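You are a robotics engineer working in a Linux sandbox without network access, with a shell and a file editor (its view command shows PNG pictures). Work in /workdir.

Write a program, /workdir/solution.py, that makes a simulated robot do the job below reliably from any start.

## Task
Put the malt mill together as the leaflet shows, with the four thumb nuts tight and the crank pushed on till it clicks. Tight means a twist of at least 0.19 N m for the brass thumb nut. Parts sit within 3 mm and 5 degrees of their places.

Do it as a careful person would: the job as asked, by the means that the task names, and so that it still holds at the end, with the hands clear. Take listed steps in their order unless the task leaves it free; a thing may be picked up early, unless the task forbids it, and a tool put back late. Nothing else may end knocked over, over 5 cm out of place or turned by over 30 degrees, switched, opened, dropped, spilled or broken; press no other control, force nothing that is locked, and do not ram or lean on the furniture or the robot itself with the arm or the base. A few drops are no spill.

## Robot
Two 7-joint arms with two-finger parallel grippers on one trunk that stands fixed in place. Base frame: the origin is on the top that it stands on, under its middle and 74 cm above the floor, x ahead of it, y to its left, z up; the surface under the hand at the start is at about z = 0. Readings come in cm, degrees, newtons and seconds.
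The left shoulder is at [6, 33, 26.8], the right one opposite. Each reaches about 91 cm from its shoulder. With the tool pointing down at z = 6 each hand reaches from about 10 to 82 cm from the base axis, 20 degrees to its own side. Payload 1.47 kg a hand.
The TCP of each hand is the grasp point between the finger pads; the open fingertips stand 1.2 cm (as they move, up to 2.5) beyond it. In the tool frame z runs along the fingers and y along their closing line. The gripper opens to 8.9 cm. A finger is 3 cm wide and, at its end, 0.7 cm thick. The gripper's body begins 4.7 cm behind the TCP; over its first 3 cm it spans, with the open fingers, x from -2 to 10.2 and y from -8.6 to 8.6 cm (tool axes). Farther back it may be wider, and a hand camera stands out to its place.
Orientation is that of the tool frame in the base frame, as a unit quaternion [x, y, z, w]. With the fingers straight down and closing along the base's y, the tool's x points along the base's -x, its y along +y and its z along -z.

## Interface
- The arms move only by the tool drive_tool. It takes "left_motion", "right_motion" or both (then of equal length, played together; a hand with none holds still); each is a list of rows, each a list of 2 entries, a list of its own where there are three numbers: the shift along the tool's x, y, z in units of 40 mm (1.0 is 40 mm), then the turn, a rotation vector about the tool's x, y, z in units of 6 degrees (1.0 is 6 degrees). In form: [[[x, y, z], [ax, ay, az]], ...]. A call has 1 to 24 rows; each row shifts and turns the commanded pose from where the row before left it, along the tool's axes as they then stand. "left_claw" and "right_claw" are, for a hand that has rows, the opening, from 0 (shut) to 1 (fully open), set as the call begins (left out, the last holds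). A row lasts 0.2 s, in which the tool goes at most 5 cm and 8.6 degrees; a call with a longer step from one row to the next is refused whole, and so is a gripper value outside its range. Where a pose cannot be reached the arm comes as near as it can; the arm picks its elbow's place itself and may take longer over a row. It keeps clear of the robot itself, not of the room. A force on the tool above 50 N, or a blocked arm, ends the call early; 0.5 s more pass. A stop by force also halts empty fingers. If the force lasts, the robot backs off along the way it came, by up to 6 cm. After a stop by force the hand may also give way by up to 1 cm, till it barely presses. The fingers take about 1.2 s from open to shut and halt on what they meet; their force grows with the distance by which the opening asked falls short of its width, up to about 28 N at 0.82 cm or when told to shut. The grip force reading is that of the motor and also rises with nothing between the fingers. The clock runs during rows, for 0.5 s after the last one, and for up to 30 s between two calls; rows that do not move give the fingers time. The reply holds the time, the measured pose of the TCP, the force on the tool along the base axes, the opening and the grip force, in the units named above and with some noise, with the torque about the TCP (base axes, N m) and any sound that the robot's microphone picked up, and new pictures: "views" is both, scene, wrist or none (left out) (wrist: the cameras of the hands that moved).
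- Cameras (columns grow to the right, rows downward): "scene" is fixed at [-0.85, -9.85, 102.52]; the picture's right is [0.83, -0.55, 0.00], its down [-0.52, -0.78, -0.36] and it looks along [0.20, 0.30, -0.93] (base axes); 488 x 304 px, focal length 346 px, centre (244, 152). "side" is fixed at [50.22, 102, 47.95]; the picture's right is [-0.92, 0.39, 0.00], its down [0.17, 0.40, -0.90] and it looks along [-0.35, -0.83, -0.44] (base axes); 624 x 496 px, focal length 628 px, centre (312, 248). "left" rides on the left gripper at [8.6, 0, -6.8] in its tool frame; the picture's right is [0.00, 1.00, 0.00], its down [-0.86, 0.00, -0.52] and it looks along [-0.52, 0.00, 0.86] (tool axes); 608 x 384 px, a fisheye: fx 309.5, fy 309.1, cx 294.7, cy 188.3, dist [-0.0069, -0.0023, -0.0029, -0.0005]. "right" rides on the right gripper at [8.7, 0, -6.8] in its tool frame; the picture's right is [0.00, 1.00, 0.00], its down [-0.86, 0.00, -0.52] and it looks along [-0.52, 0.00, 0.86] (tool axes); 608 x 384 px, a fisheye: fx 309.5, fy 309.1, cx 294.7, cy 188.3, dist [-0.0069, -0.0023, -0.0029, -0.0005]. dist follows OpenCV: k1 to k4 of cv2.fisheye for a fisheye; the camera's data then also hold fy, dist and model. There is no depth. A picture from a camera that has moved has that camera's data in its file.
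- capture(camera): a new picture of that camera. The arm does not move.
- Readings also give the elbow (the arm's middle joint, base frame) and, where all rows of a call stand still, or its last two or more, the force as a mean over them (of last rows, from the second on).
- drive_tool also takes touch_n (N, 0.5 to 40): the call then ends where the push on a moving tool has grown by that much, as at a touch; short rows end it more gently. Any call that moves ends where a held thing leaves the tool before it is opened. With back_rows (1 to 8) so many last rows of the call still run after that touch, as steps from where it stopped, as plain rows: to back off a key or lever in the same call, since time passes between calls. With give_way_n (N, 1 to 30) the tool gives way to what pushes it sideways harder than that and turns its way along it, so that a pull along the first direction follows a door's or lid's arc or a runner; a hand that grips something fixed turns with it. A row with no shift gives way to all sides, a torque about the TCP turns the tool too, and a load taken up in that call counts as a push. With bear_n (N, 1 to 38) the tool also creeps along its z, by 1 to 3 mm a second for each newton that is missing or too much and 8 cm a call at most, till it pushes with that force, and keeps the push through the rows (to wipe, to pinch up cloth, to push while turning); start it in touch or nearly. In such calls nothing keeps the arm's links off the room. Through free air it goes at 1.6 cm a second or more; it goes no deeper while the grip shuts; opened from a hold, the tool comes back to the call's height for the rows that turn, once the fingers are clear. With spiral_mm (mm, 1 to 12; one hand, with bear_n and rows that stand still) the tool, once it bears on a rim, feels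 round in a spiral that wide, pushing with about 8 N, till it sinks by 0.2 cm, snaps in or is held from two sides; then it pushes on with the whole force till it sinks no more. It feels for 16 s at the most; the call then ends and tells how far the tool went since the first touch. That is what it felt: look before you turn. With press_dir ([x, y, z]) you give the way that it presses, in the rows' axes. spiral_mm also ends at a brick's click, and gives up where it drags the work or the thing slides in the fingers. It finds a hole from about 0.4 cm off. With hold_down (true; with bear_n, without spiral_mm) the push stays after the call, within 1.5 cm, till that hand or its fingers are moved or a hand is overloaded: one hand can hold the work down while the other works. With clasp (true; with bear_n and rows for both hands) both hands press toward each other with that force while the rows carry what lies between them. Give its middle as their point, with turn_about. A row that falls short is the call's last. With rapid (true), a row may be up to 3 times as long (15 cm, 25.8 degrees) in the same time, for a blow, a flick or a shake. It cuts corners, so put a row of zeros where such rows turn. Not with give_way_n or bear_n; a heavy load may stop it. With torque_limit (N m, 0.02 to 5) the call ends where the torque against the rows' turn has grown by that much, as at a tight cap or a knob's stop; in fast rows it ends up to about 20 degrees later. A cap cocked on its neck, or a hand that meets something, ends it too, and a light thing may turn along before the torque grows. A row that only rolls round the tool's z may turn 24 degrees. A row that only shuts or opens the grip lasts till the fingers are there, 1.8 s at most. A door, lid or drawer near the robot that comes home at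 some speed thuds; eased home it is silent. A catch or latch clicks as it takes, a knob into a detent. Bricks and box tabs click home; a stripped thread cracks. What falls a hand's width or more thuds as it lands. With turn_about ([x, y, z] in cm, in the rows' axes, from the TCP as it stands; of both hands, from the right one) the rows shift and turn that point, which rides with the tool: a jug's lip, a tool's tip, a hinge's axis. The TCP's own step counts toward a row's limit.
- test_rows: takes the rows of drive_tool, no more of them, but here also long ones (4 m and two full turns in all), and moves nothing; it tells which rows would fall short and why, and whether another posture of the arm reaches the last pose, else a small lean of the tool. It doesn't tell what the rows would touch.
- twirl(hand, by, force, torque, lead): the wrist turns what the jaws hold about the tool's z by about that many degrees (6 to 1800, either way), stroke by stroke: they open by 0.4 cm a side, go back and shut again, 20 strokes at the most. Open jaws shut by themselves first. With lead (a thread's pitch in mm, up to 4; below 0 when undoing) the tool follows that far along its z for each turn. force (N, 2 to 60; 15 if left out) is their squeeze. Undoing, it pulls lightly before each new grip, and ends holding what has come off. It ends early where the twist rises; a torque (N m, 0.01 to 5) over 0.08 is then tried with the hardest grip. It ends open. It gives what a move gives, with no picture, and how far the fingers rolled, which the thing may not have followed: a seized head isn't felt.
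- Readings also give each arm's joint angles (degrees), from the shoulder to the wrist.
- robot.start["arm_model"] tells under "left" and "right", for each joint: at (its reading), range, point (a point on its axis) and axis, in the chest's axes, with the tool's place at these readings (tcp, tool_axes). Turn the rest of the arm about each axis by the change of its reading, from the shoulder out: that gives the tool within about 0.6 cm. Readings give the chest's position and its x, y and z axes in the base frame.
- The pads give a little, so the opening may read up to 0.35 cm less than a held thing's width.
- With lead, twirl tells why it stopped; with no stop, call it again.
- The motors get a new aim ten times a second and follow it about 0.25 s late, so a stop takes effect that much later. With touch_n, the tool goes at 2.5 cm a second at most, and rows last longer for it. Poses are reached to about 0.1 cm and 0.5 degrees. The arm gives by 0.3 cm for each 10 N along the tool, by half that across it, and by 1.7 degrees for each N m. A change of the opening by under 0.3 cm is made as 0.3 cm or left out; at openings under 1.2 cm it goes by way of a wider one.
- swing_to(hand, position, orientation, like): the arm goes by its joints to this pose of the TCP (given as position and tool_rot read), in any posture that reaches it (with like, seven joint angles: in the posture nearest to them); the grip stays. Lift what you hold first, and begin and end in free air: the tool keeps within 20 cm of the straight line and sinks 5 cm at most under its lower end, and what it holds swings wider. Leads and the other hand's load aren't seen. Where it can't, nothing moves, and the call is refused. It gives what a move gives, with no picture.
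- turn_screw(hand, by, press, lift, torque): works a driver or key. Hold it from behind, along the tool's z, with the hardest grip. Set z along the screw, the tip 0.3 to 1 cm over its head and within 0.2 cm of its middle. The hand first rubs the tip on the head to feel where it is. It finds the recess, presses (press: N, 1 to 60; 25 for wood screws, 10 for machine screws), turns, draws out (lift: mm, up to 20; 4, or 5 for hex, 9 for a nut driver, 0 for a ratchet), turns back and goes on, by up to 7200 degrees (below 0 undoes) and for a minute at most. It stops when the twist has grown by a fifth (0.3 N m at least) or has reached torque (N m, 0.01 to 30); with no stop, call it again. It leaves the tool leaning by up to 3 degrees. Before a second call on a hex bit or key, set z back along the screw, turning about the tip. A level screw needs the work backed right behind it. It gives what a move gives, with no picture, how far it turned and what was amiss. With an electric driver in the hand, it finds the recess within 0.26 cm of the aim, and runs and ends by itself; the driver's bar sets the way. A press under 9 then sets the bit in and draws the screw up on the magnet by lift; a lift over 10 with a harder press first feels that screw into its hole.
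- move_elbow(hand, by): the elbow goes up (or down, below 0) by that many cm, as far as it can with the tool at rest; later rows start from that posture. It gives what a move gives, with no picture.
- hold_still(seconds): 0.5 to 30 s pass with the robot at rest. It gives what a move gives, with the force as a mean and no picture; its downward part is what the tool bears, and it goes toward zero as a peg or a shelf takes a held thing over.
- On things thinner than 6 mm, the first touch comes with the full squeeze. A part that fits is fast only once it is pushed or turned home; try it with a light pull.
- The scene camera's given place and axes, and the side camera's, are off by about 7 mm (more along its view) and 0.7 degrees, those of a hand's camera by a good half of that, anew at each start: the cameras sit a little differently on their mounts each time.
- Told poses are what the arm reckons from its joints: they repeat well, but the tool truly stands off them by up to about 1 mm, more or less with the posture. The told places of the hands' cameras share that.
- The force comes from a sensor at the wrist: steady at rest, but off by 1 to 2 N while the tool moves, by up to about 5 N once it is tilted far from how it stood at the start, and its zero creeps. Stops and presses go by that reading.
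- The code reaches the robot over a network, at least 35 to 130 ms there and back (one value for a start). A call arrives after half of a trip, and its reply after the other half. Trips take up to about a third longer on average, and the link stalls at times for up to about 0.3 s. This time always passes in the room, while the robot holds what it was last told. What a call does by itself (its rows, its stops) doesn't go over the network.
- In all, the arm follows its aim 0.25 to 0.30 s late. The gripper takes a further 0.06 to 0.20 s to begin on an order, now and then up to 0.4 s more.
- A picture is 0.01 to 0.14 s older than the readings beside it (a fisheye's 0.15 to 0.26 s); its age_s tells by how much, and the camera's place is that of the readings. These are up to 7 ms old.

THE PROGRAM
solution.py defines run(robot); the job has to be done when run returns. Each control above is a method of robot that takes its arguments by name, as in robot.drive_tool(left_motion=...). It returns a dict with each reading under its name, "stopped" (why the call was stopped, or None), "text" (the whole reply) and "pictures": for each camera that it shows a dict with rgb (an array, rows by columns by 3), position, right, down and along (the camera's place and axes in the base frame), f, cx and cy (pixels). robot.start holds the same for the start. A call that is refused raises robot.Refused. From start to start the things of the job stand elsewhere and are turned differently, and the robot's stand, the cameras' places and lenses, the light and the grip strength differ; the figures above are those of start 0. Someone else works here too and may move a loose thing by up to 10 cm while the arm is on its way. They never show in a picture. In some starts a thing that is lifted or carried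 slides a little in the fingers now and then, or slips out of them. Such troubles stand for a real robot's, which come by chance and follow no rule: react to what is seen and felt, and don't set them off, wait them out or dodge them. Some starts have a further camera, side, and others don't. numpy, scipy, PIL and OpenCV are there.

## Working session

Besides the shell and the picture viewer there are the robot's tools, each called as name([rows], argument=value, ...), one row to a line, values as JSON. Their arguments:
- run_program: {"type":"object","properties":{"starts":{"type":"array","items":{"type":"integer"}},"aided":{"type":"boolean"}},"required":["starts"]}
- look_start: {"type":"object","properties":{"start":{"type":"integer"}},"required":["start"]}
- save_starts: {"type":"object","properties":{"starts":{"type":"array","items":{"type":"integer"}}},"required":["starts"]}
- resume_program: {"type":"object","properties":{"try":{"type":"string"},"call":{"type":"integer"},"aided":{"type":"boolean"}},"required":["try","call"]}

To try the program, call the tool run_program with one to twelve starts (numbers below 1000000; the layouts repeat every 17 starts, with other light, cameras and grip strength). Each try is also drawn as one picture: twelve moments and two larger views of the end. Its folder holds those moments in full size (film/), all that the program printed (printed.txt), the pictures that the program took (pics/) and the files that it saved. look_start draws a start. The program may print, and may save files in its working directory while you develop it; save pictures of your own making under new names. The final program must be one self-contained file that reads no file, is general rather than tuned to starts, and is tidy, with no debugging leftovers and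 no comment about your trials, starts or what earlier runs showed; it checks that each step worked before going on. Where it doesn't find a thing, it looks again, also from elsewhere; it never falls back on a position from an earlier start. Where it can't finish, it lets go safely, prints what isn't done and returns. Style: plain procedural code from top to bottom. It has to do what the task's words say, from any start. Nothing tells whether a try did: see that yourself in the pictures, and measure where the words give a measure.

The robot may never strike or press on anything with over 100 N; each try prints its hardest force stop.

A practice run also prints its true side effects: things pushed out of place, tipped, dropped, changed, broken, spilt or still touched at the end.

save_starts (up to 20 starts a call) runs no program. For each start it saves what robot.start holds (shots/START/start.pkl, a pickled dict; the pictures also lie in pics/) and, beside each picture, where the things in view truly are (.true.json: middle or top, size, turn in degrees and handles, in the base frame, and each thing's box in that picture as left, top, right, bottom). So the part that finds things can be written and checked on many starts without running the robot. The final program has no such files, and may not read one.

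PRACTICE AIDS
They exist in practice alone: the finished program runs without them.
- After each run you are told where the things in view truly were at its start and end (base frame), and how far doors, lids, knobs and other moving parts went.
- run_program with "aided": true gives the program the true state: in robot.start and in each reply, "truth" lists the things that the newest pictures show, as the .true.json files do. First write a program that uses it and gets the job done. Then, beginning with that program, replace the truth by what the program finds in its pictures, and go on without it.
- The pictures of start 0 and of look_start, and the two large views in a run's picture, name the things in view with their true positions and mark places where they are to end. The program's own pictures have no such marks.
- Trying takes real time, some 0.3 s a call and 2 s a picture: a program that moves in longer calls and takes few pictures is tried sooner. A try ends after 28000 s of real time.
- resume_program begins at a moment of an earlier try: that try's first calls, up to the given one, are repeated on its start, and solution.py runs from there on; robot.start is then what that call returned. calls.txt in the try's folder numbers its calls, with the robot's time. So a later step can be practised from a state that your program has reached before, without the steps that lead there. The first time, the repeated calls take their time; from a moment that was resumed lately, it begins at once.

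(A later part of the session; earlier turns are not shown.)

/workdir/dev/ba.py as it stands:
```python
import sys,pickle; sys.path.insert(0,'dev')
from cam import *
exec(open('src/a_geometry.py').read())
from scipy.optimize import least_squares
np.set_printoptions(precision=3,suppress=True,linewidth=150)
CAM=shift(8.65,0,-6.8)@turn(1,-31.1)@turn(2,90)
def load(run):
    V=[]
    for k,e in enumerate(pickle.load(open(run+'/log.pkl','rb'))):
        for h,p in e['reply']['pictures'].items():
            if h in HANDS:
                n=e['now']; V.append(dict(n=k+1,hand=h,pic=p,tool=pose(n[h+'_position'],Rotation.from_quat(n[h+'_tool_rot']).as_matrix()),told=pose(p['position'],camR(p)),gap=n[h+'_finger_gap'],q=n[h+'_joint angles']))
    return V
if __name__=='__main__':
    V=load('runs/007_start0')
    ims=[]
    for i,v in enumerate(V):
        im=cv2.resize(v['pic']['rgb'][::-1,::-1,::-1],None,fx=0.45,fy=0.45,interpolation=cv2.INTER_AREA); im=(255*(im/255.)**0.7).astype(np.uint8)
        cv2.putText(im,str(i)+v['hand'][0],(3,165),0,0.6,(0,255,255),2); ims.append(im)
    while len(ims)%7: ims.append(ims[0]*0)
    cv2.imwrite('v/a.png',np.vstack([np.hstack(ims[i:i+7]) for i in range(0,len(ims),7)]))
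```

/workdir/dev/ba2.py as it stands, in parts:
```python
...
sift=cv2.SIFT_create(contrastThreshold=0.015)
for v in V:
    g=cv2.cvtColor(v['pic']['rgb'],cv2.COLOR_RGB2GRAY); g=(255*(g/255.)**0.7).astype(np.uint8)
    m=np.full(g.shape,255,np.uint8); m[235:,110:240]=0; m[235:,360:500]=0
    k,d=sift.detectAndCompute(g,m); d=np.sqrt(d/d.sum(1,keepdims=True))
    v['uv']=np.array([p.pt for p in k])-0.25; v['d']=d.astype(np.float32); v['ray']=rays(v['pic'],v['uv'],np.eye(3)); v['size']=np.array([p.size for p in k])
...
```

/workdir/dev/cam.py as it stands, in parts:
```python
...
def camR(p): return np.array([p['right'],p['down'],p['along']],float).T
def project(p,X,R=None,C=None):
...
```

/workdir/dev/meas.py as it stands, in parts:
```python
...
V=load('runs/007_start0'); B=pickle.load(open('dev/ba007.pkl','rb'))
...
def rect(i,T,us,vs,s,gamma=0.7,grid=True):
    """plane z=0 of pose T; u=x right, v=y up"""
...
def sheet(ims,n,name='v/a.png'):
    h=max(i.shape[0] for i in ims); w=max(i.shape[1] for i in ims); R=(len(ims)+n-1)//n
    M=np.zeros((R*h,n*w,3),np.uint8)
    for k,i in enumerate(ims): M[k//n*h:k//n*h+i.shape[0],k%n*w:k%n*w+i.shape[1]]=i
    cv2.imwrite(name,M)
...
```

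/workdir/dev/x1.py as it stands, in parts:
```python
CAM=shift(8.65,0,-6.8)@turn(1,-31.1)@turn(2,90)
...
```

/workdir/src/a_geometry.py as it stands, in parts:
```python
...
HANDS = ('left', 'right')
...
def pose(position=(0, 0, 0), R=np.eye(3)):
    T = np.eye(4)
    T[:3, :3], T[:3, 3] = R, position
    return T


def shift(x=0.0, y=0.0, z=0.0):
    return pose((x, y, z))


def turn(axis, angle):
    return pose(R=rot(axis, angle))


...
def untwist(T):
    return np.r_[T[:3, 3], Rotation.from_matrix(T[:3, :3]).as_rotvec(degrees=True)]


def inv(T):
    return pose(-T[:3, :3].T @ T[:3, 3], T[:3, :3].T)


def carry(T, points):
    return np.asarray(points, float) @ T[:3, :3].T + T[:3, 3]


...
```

View /workdir/v/a.png

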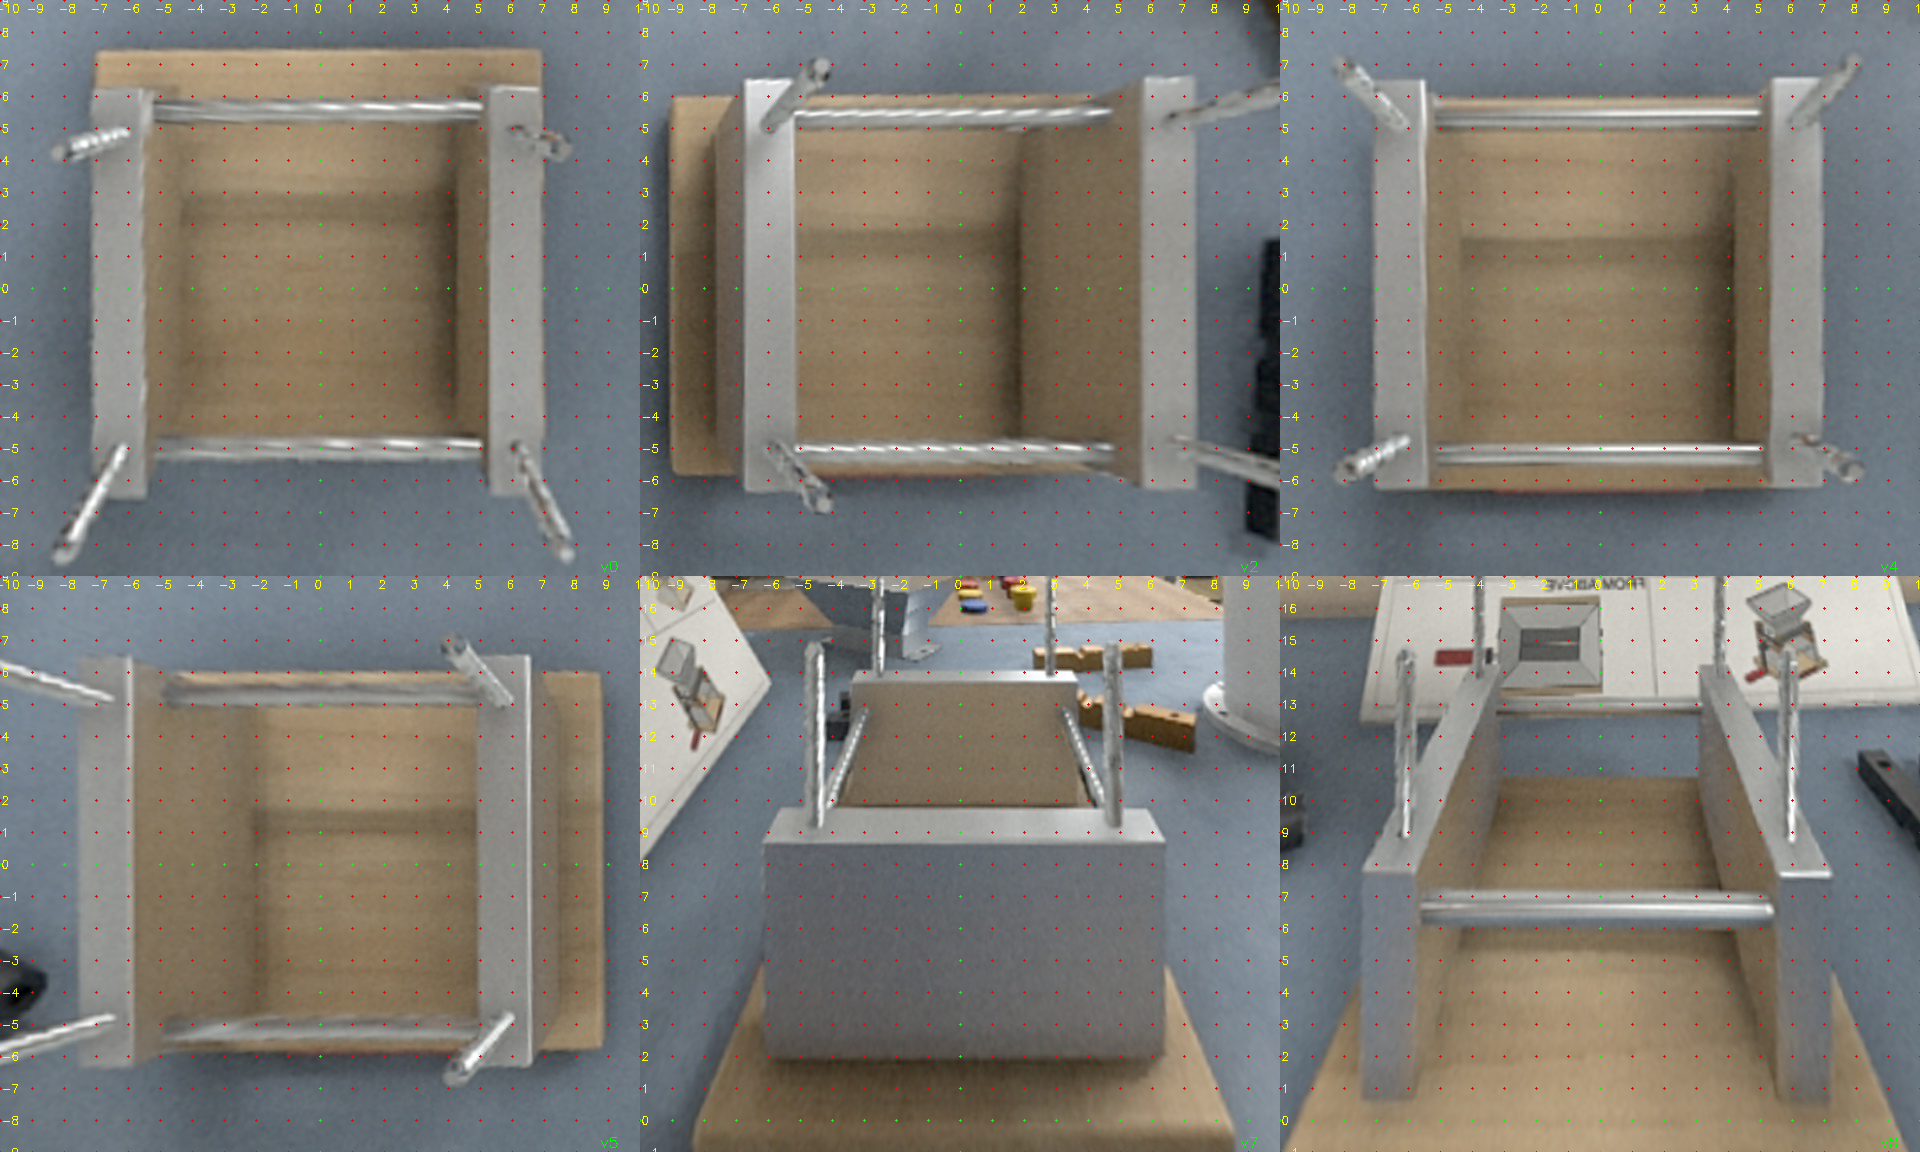

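```bash
cd /workdir; cat > dev/m2.py <<'EOF'
from meas import *
for h in HANDS:
    vs=[v for v in V if v['hand']==h]
    A=np.concatenate([np.c_[v['tool'][:3,:3],np.eye(3)] for v in vs]); b=np.concatenate([v['told'][:3,3]-v['tool'][:3,3] for v in vs])
    x=np.linalg.lstsq(A,b,rcond=None)[0]; print(h,x,(A@x-b).std())
    print(np.array([untwist(inv(v['tool']@CAM)@v['told'])[3:] for v in vs]).mean(0),np.array([untwist(inv(v['tool']@CAM)@v['told'])[3:] for v in vs]).std(0))
for s in (0,1,2,3,4,5,6,7):
    S=pickle.load(open(f'shots/{s}/start.pkl','rb'))
    for h in HANDS:
        T=pose(S[h+'_position'],Rotation.from_quat(S[h+'_tool_rot']).as_matrix()); p=S['pictures'][h]
        print(s,h,(inv(T)@pose(p['position'],camR(p)))[:3,3],untwist(inv(T@CAM)@pose(p['position'],camR(p)))[3:],end=' | ')
    print()
print({k:v for k,v in p.items() if k!='rgb'}); print(S.keys()); print(S['left_position'],S['left_tool_rot'])
EOF
python3 dev/m2.py
```

```text
left [ 8.656  0.004 -6.784 -0.127 -0.126  0.091] 0.017652873230317393
[-0.027  0.011 -0.033] [0.043 0.049 0.05 ]
right [ 8.658 -0.009 -6.766 -0.016 -0.045  0.023] 0.015335243116417548
[-0.053  0.031 -0.024] [0.056 0.054 0.042]
0 left [ 8.8  -0.11 -6.87] [-0.01   0.039  0.038] | 0 right [ 8.694 -0.054 -6.773] [-0.058  0.081  0.011] | 
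1 left [ 8.53   0.067 -6.81 ] [-0.051  0.006  0.052] | 1 right [ 8.6    0.017 -6.79 ] [-0.093  0.001  0.01 ] | 
2 left [ 8.6   0.13 -6.83] [ 0.003 -0.075 -0.03 ] | 2 right [ 8.66   0.047 -6.78 ] [-0.031 -0.105  0.049] | 
3 left [ 8.79   0.076 -6.87 ] [ 0.103  0.085 -0.117] | 3 right [ 8.713  0.03  -6.805] [ 0.108 -0.006 -0.091] | 
4 left [ 8.48  -0.074 -6.88 ] [-0.067  0.033 -0.144] | 4 right [ 8.61 -0.01 -6.8 ] [-0.133  0.017 -0.07 ] | 
5 left [ 8.66   0.147 -6.9  ] [ 0.028 -0.082 -0.044] | 5 right [ 8.67  0.05 -6.79] [ 0.003  0.029 -0.081] | 
6 left [ 8.49  0.01 -6.86] [ 0.149 -0.013  0.024] | 6 right [ 8.6  -0.01 -6.79] [0.103 0.048 0.005] | 
7 left [ 8.536  0.093 -6.867] [ 0.017  0.096 -0.037] | 7 right [ 8.65   0.037 -6.78 ] [ 0.023  0.012 -0.014] | 
{'position': array([30.29,  4.15, 37.97]), 'right': array([-0.002,  1.   ,  0.   ]), 'down': array([0.857, 0.002, 0.516]), 'along': array([ 0.516,  0.001, -0.857]), 'f': 309.5, 'cx': 294.7, 'cy': 188.3, 'fy': 309.1, 'dist': array([-0.007, -0.002, -0.003, -0.001]), 'model': 'fisheye', 'age_s': 0.177}
dict_keys(['stopped', 'text', 't', 'left_position', 'left_tool_rot', 'left_contact_force', 'left_ft_torque', 'left_finger_gap', 'left_grip_force', 'left_joint angles', 'left_elbow', 'right_position', 'right_tool_rot', 'right_contact_force', 'right_ft_torque', 'right_finger_gap', 'right_grip_force', 'right_joint angles', 'right_elbow', 'chest position', 'chest axes', 'pictures', 'arm_model'])
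[44.31, 42.85, 28.53] [-0.001, 1.0, -0.001, 0.001]
```

```bash
cd /workdir; python3 - <<'EOF'
s=open('dev/ba.py').read()
s=s.replace("    return V\n","    for v in V:\n        v['told'][:3,3]=(v['tool']@CAM)[:3,3]\n    return V\n")
open('dev/ba.py','w').write(s)
EOF
python3 dev/ba2.py
cat > dev/m1.py <<'EOF'
from meas import *
BL=shift(17.9,45.5)@turn(2,85)@turn(2,90)
ims=[rect(35,BL@shift(z=2.2),(-7,7),(-2.5,2.5),66),rect(36,BL@shift(z=2.2),(-7,7),(-2.5,2.5),66)]
BL2=shift(20.6,33.4)@turn(2,-56)@turn(2,90)
ims+=[rect(35,BL2@shift(z=2.2),(-7,7),(-2.5,2.5),66),rect(36,BL@shift(y=0.8)@turn(0,90),(-7,7),(-1,4),66)]
BA=shift(36.3,33.8)@turn(2,180)
ims+=[rect(i,BA@shift(z=2),(-7,7),(-2.5,2.5),66,0.5) for i in (30,31,32,33)]
sheet(ims,2)
EOF
python3 dev/m1.py
```

```text
14548
12 7405 [ 0.362 -0.119  0.37  -0.222  0.195  0.166 -0.03  -0.108 -0.239  0.157  0.13  -0.289] 0.42673927781091714
5 6716 [ 0.375 -0.139  0.39  -0.253  0.183  0.169 -0.013 -0.111 -0.247  0.158  0.109 -0.3  ] 0.3588880156855069
2 6306 [ 0.367 -0.14   0.397 -0.257  0.193  0.176 -0.001 -0.11  -0.25   0.157  0.092 -0.304] 0.3286524046774354
2 6299 [ 0.387 -0.079  0.326 -0.194  0.144  0.218  0.022 -0.086 -0.231  0.189  0.028 -0.233] 0.20409504899450737
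1.2 6087 [ 0.379 -0.063  0.318 -0.177  0.152  0.209  0.025 -0.079 -0.227  0.199  0.022 -0.213] 0.19285100169945518
[0.032 0.039 0.033 0.067 0.063 0.067]
```

View /workdir/v/a.png

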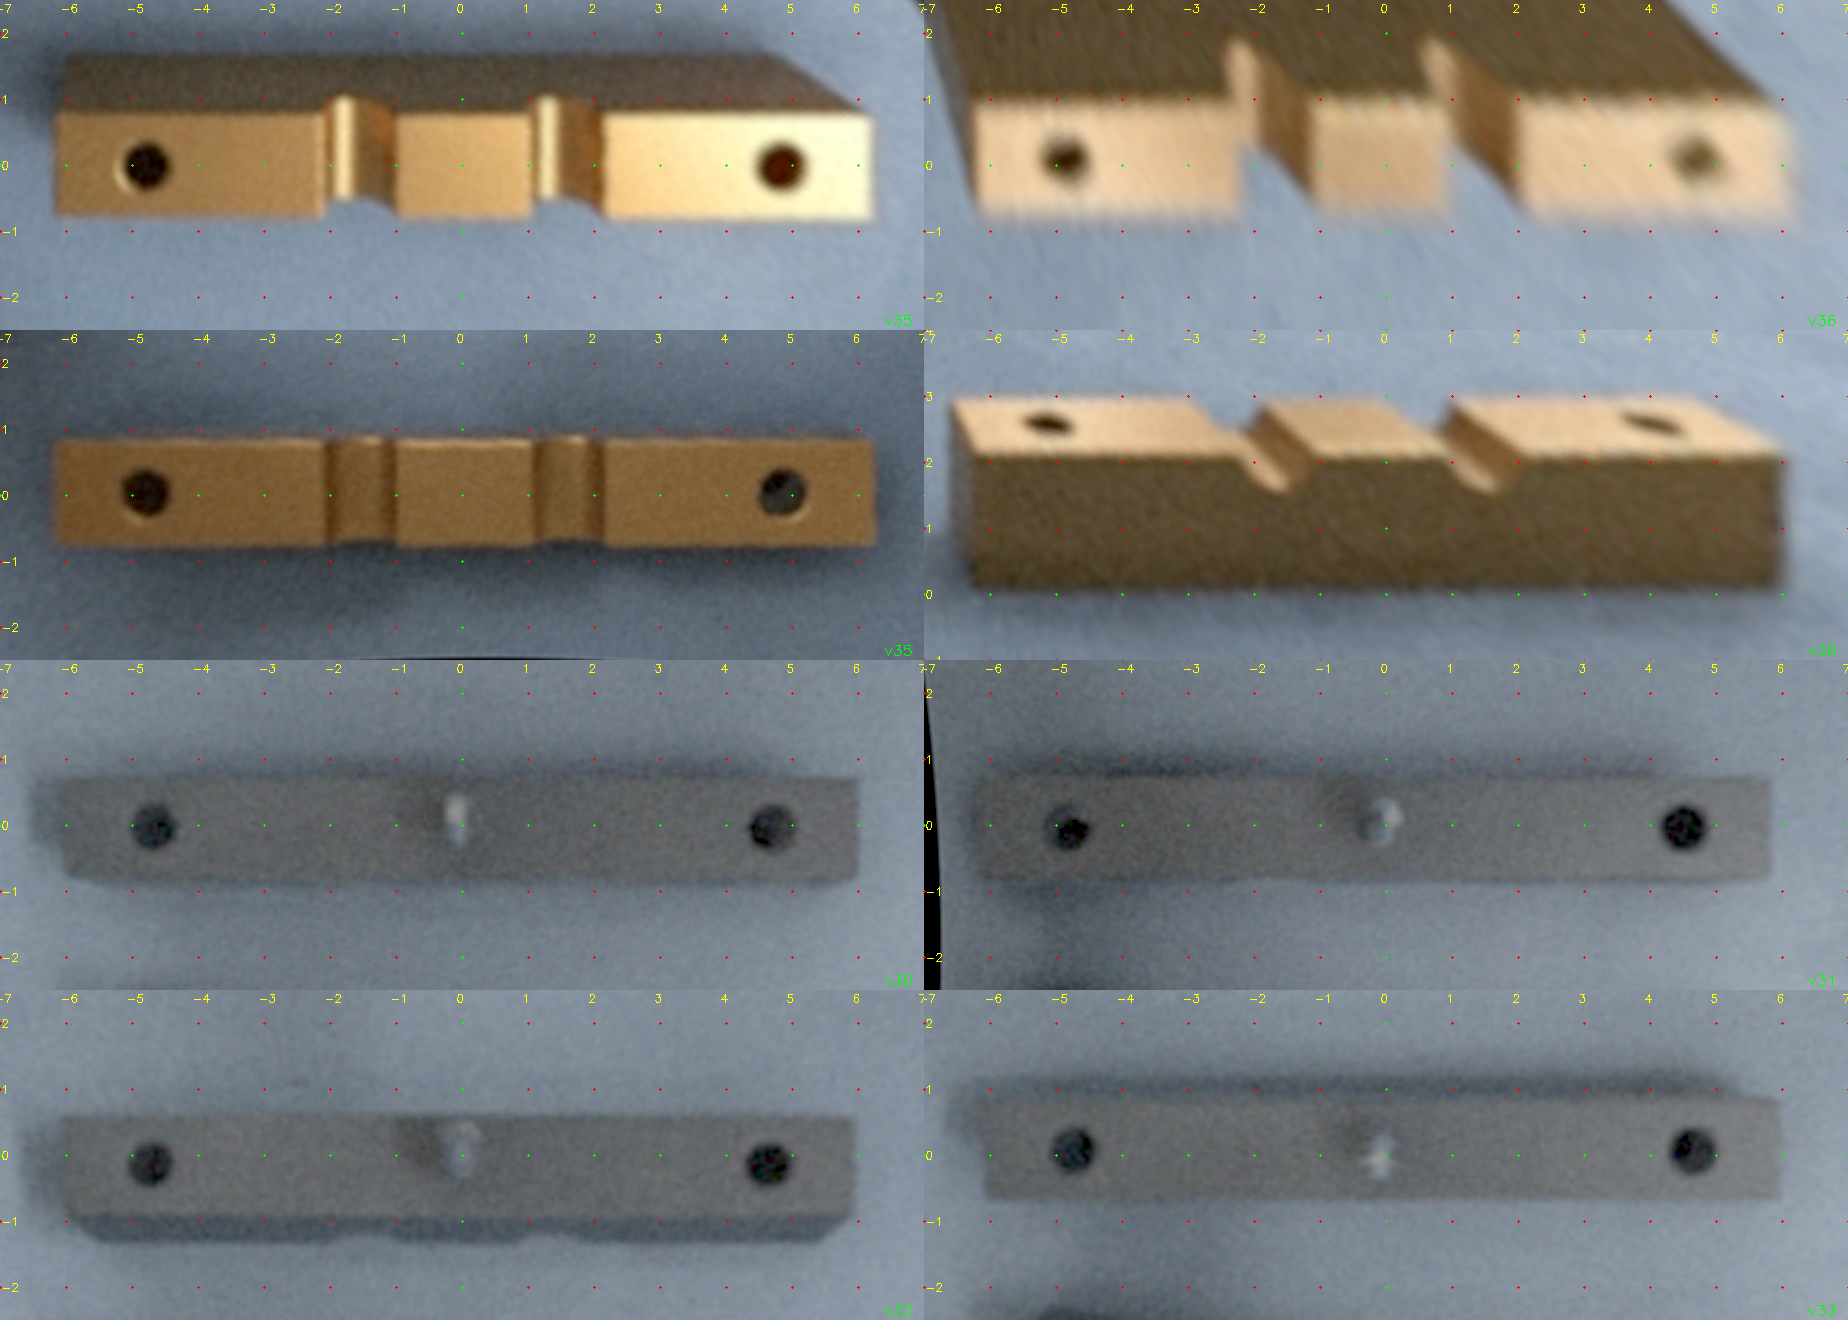

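```bash
cd /workdir; cat > dev/m1.py <<'EOF'
from meas import *
CR=shift(25.5,-10)@turn(2,-101)
ims=[rect(i,CR@shift(z=2.2),(-10,13),(-7,7),41) for i in (10,12,11,13)]
sheet(ims,2)
CK=shift(41.3,-3.8)@turn(2,-25)
ims=[rect(i,CK@shift(z=1.2),(-6,6),(-6,6),52,0.55) for i in (15,16,17,18,19)]
ims+=[rect(16,CK@shift(y=4.6)@turn(0,90),(-6,6),(-6,6),52,0.55)]
sheet(ims,3,'v/b.png')
EOF
python3 dev/m1.py
```

```text
(no output)
```

View /workdir/v/a.png

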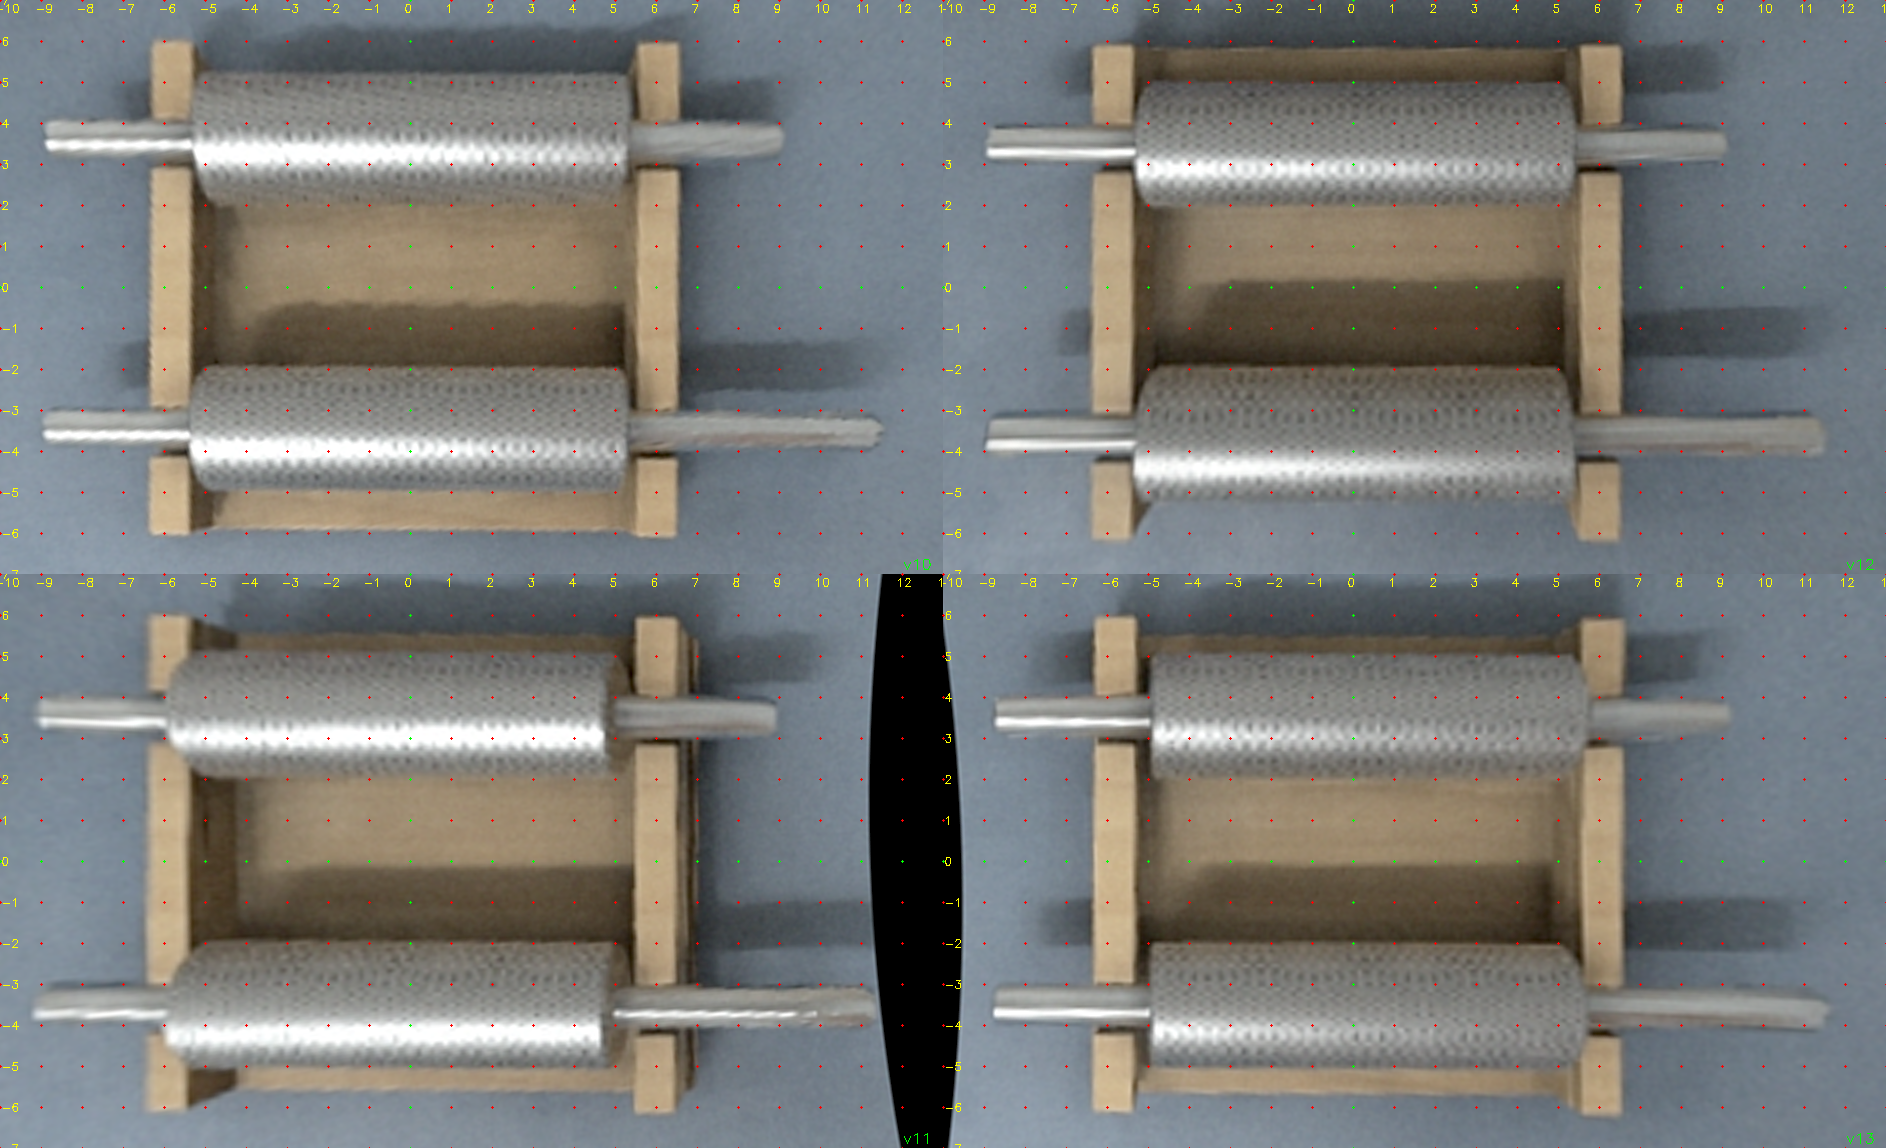

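View /workdir/v/b.png

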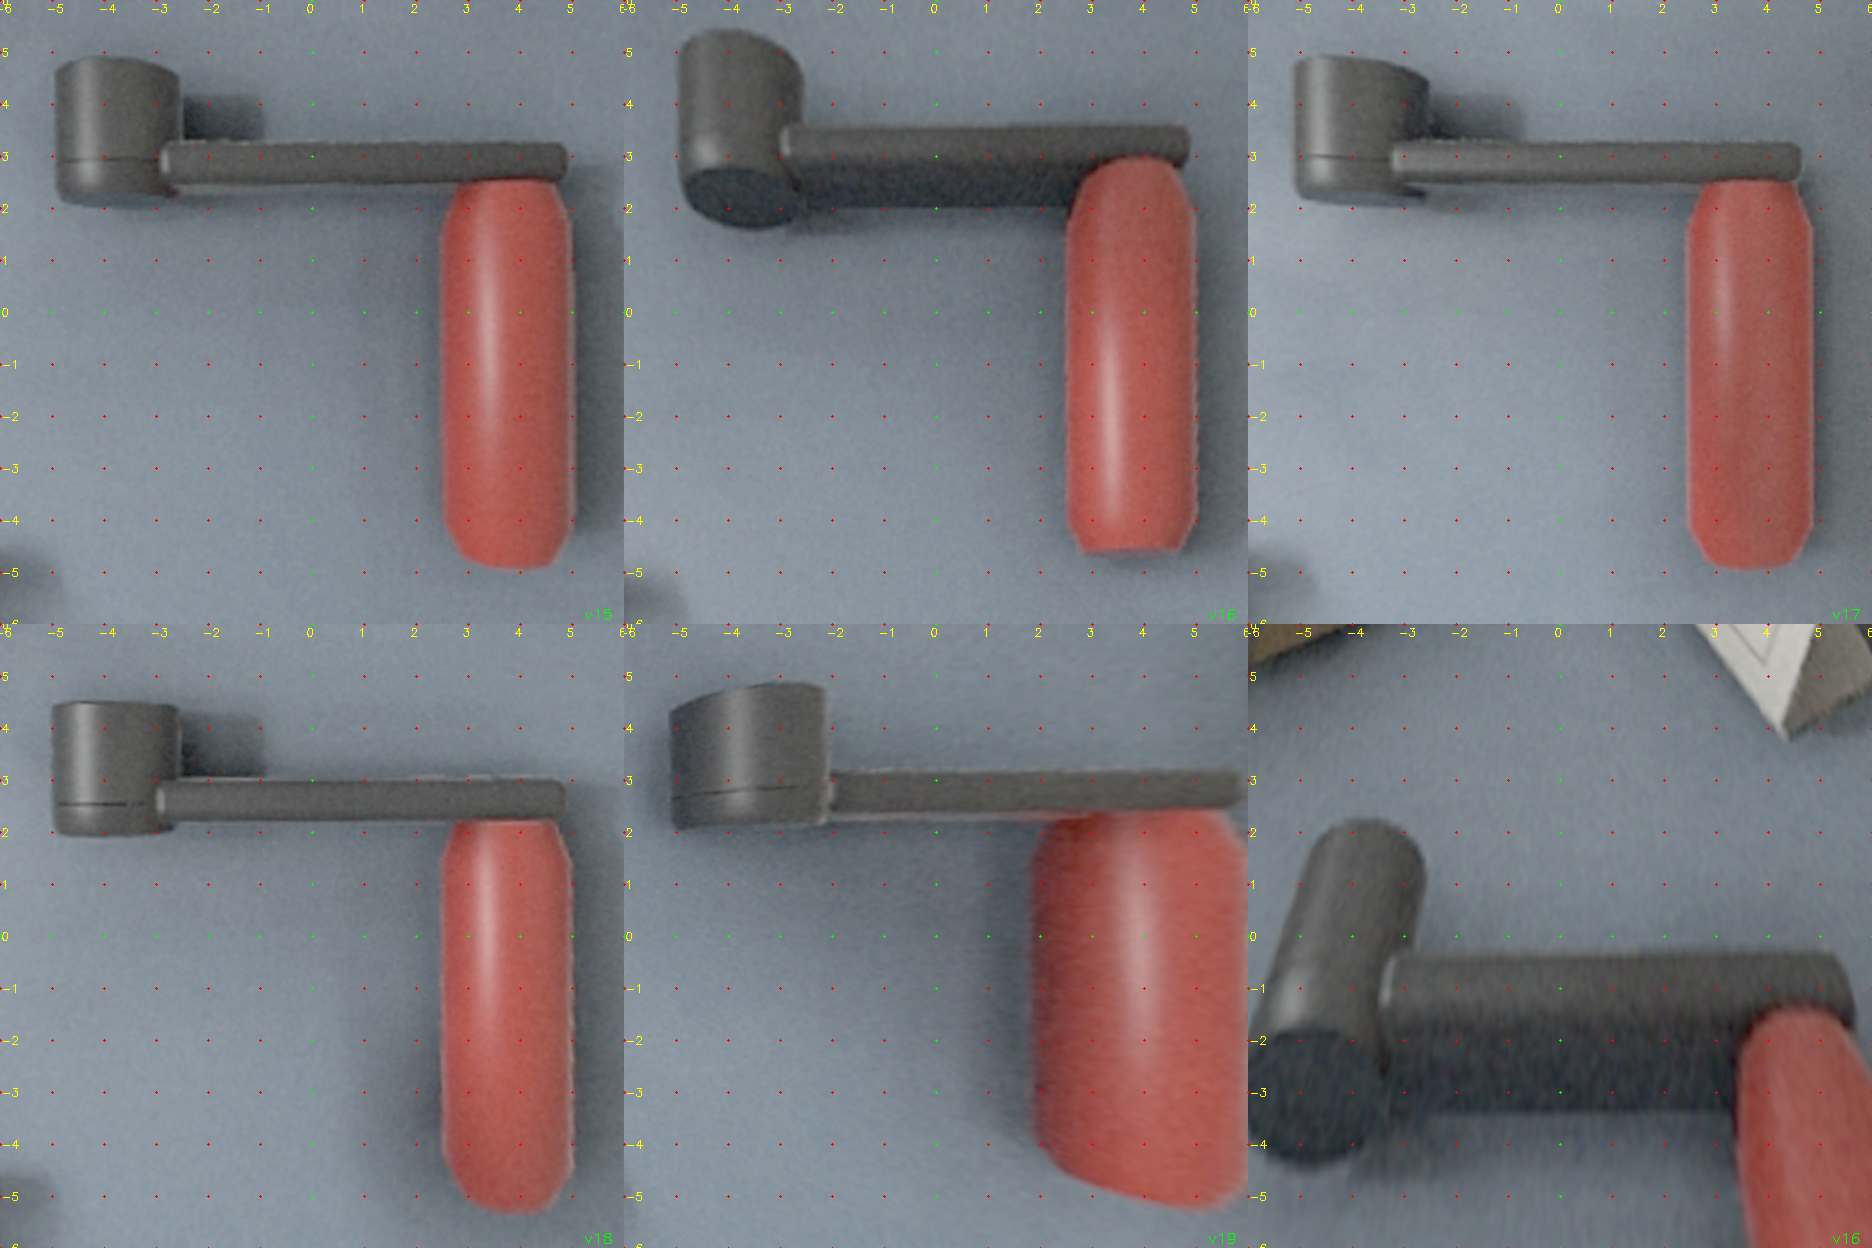

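```bash
cd /workdir; cat > dev/m1.py <<'EOF'
from meas import *
def crop(i,P,half,s,g=0.7):
    v=V[i]; uv=project(v['pic'],np.array(P,float),v['cam'][:3,:3],v['cam'][:3,3])
    M=np.array([[-1/s,0,uv[0]+half],[0,-1/s,uv[1]+half]])
    im=cv2.warpAffine(v['pic']['rgb'][...,::-1],M,(2*half*s,2*half*s),flags=cv2.INTER_CUBIC|cv2.WARP_INVERSE_MAP)
    return (255*(im/255.)**g).astype(np.uint8)
CR=shift(25.5,-10)@turn(2,-101)
ims=[crop(i,carry(CR,(10,-3.5,2.2)),30,8) for i in (10,11,12,14)]
N=shift(17,7.4)
def vert(i,N,us,vs,s):
    d=V[i]['cam'][:3,3]-N[:3,3]
    return rect(i,N@turn(2,np.degrees(np.arctan2(d[1],d[0]))+90)@turn(0,90),us,vs,s)
ims+=[rect(20,N@shift(z=1.7),(-2,2),(-2,2),120),vert(21,N,(-2,2),(-1,3),120),vert(22,N,(-2,2),(-1,3),120),vert(21,shift(10,16.8),(-2,2),(-1,3),120)]
sheet(ims,4)
H=shift(40.4,54.5)@turn(2,32)
ims=[rect(i,H@shift(z=10),(-10,10),(-8,8),32) for i in (37,38)]
ims+=[rect(41,H@shift(z=0.2),(-10,10),(-8,8),32),rect(41,H@shift(x=-5)@turn(2,90)@turn(0,90),(-10,10),(-3,13),32),rect(43,H@shift(y=-2)@turn(0,90),(-10,10),(-3,13),32),rect(43,H@shift(z=0.2),(-10,10),(-8,8),32)]
sheet(ims,3,'v/b.png')
EOF
python3 dev/m1.py
```

```text
(no output)
```

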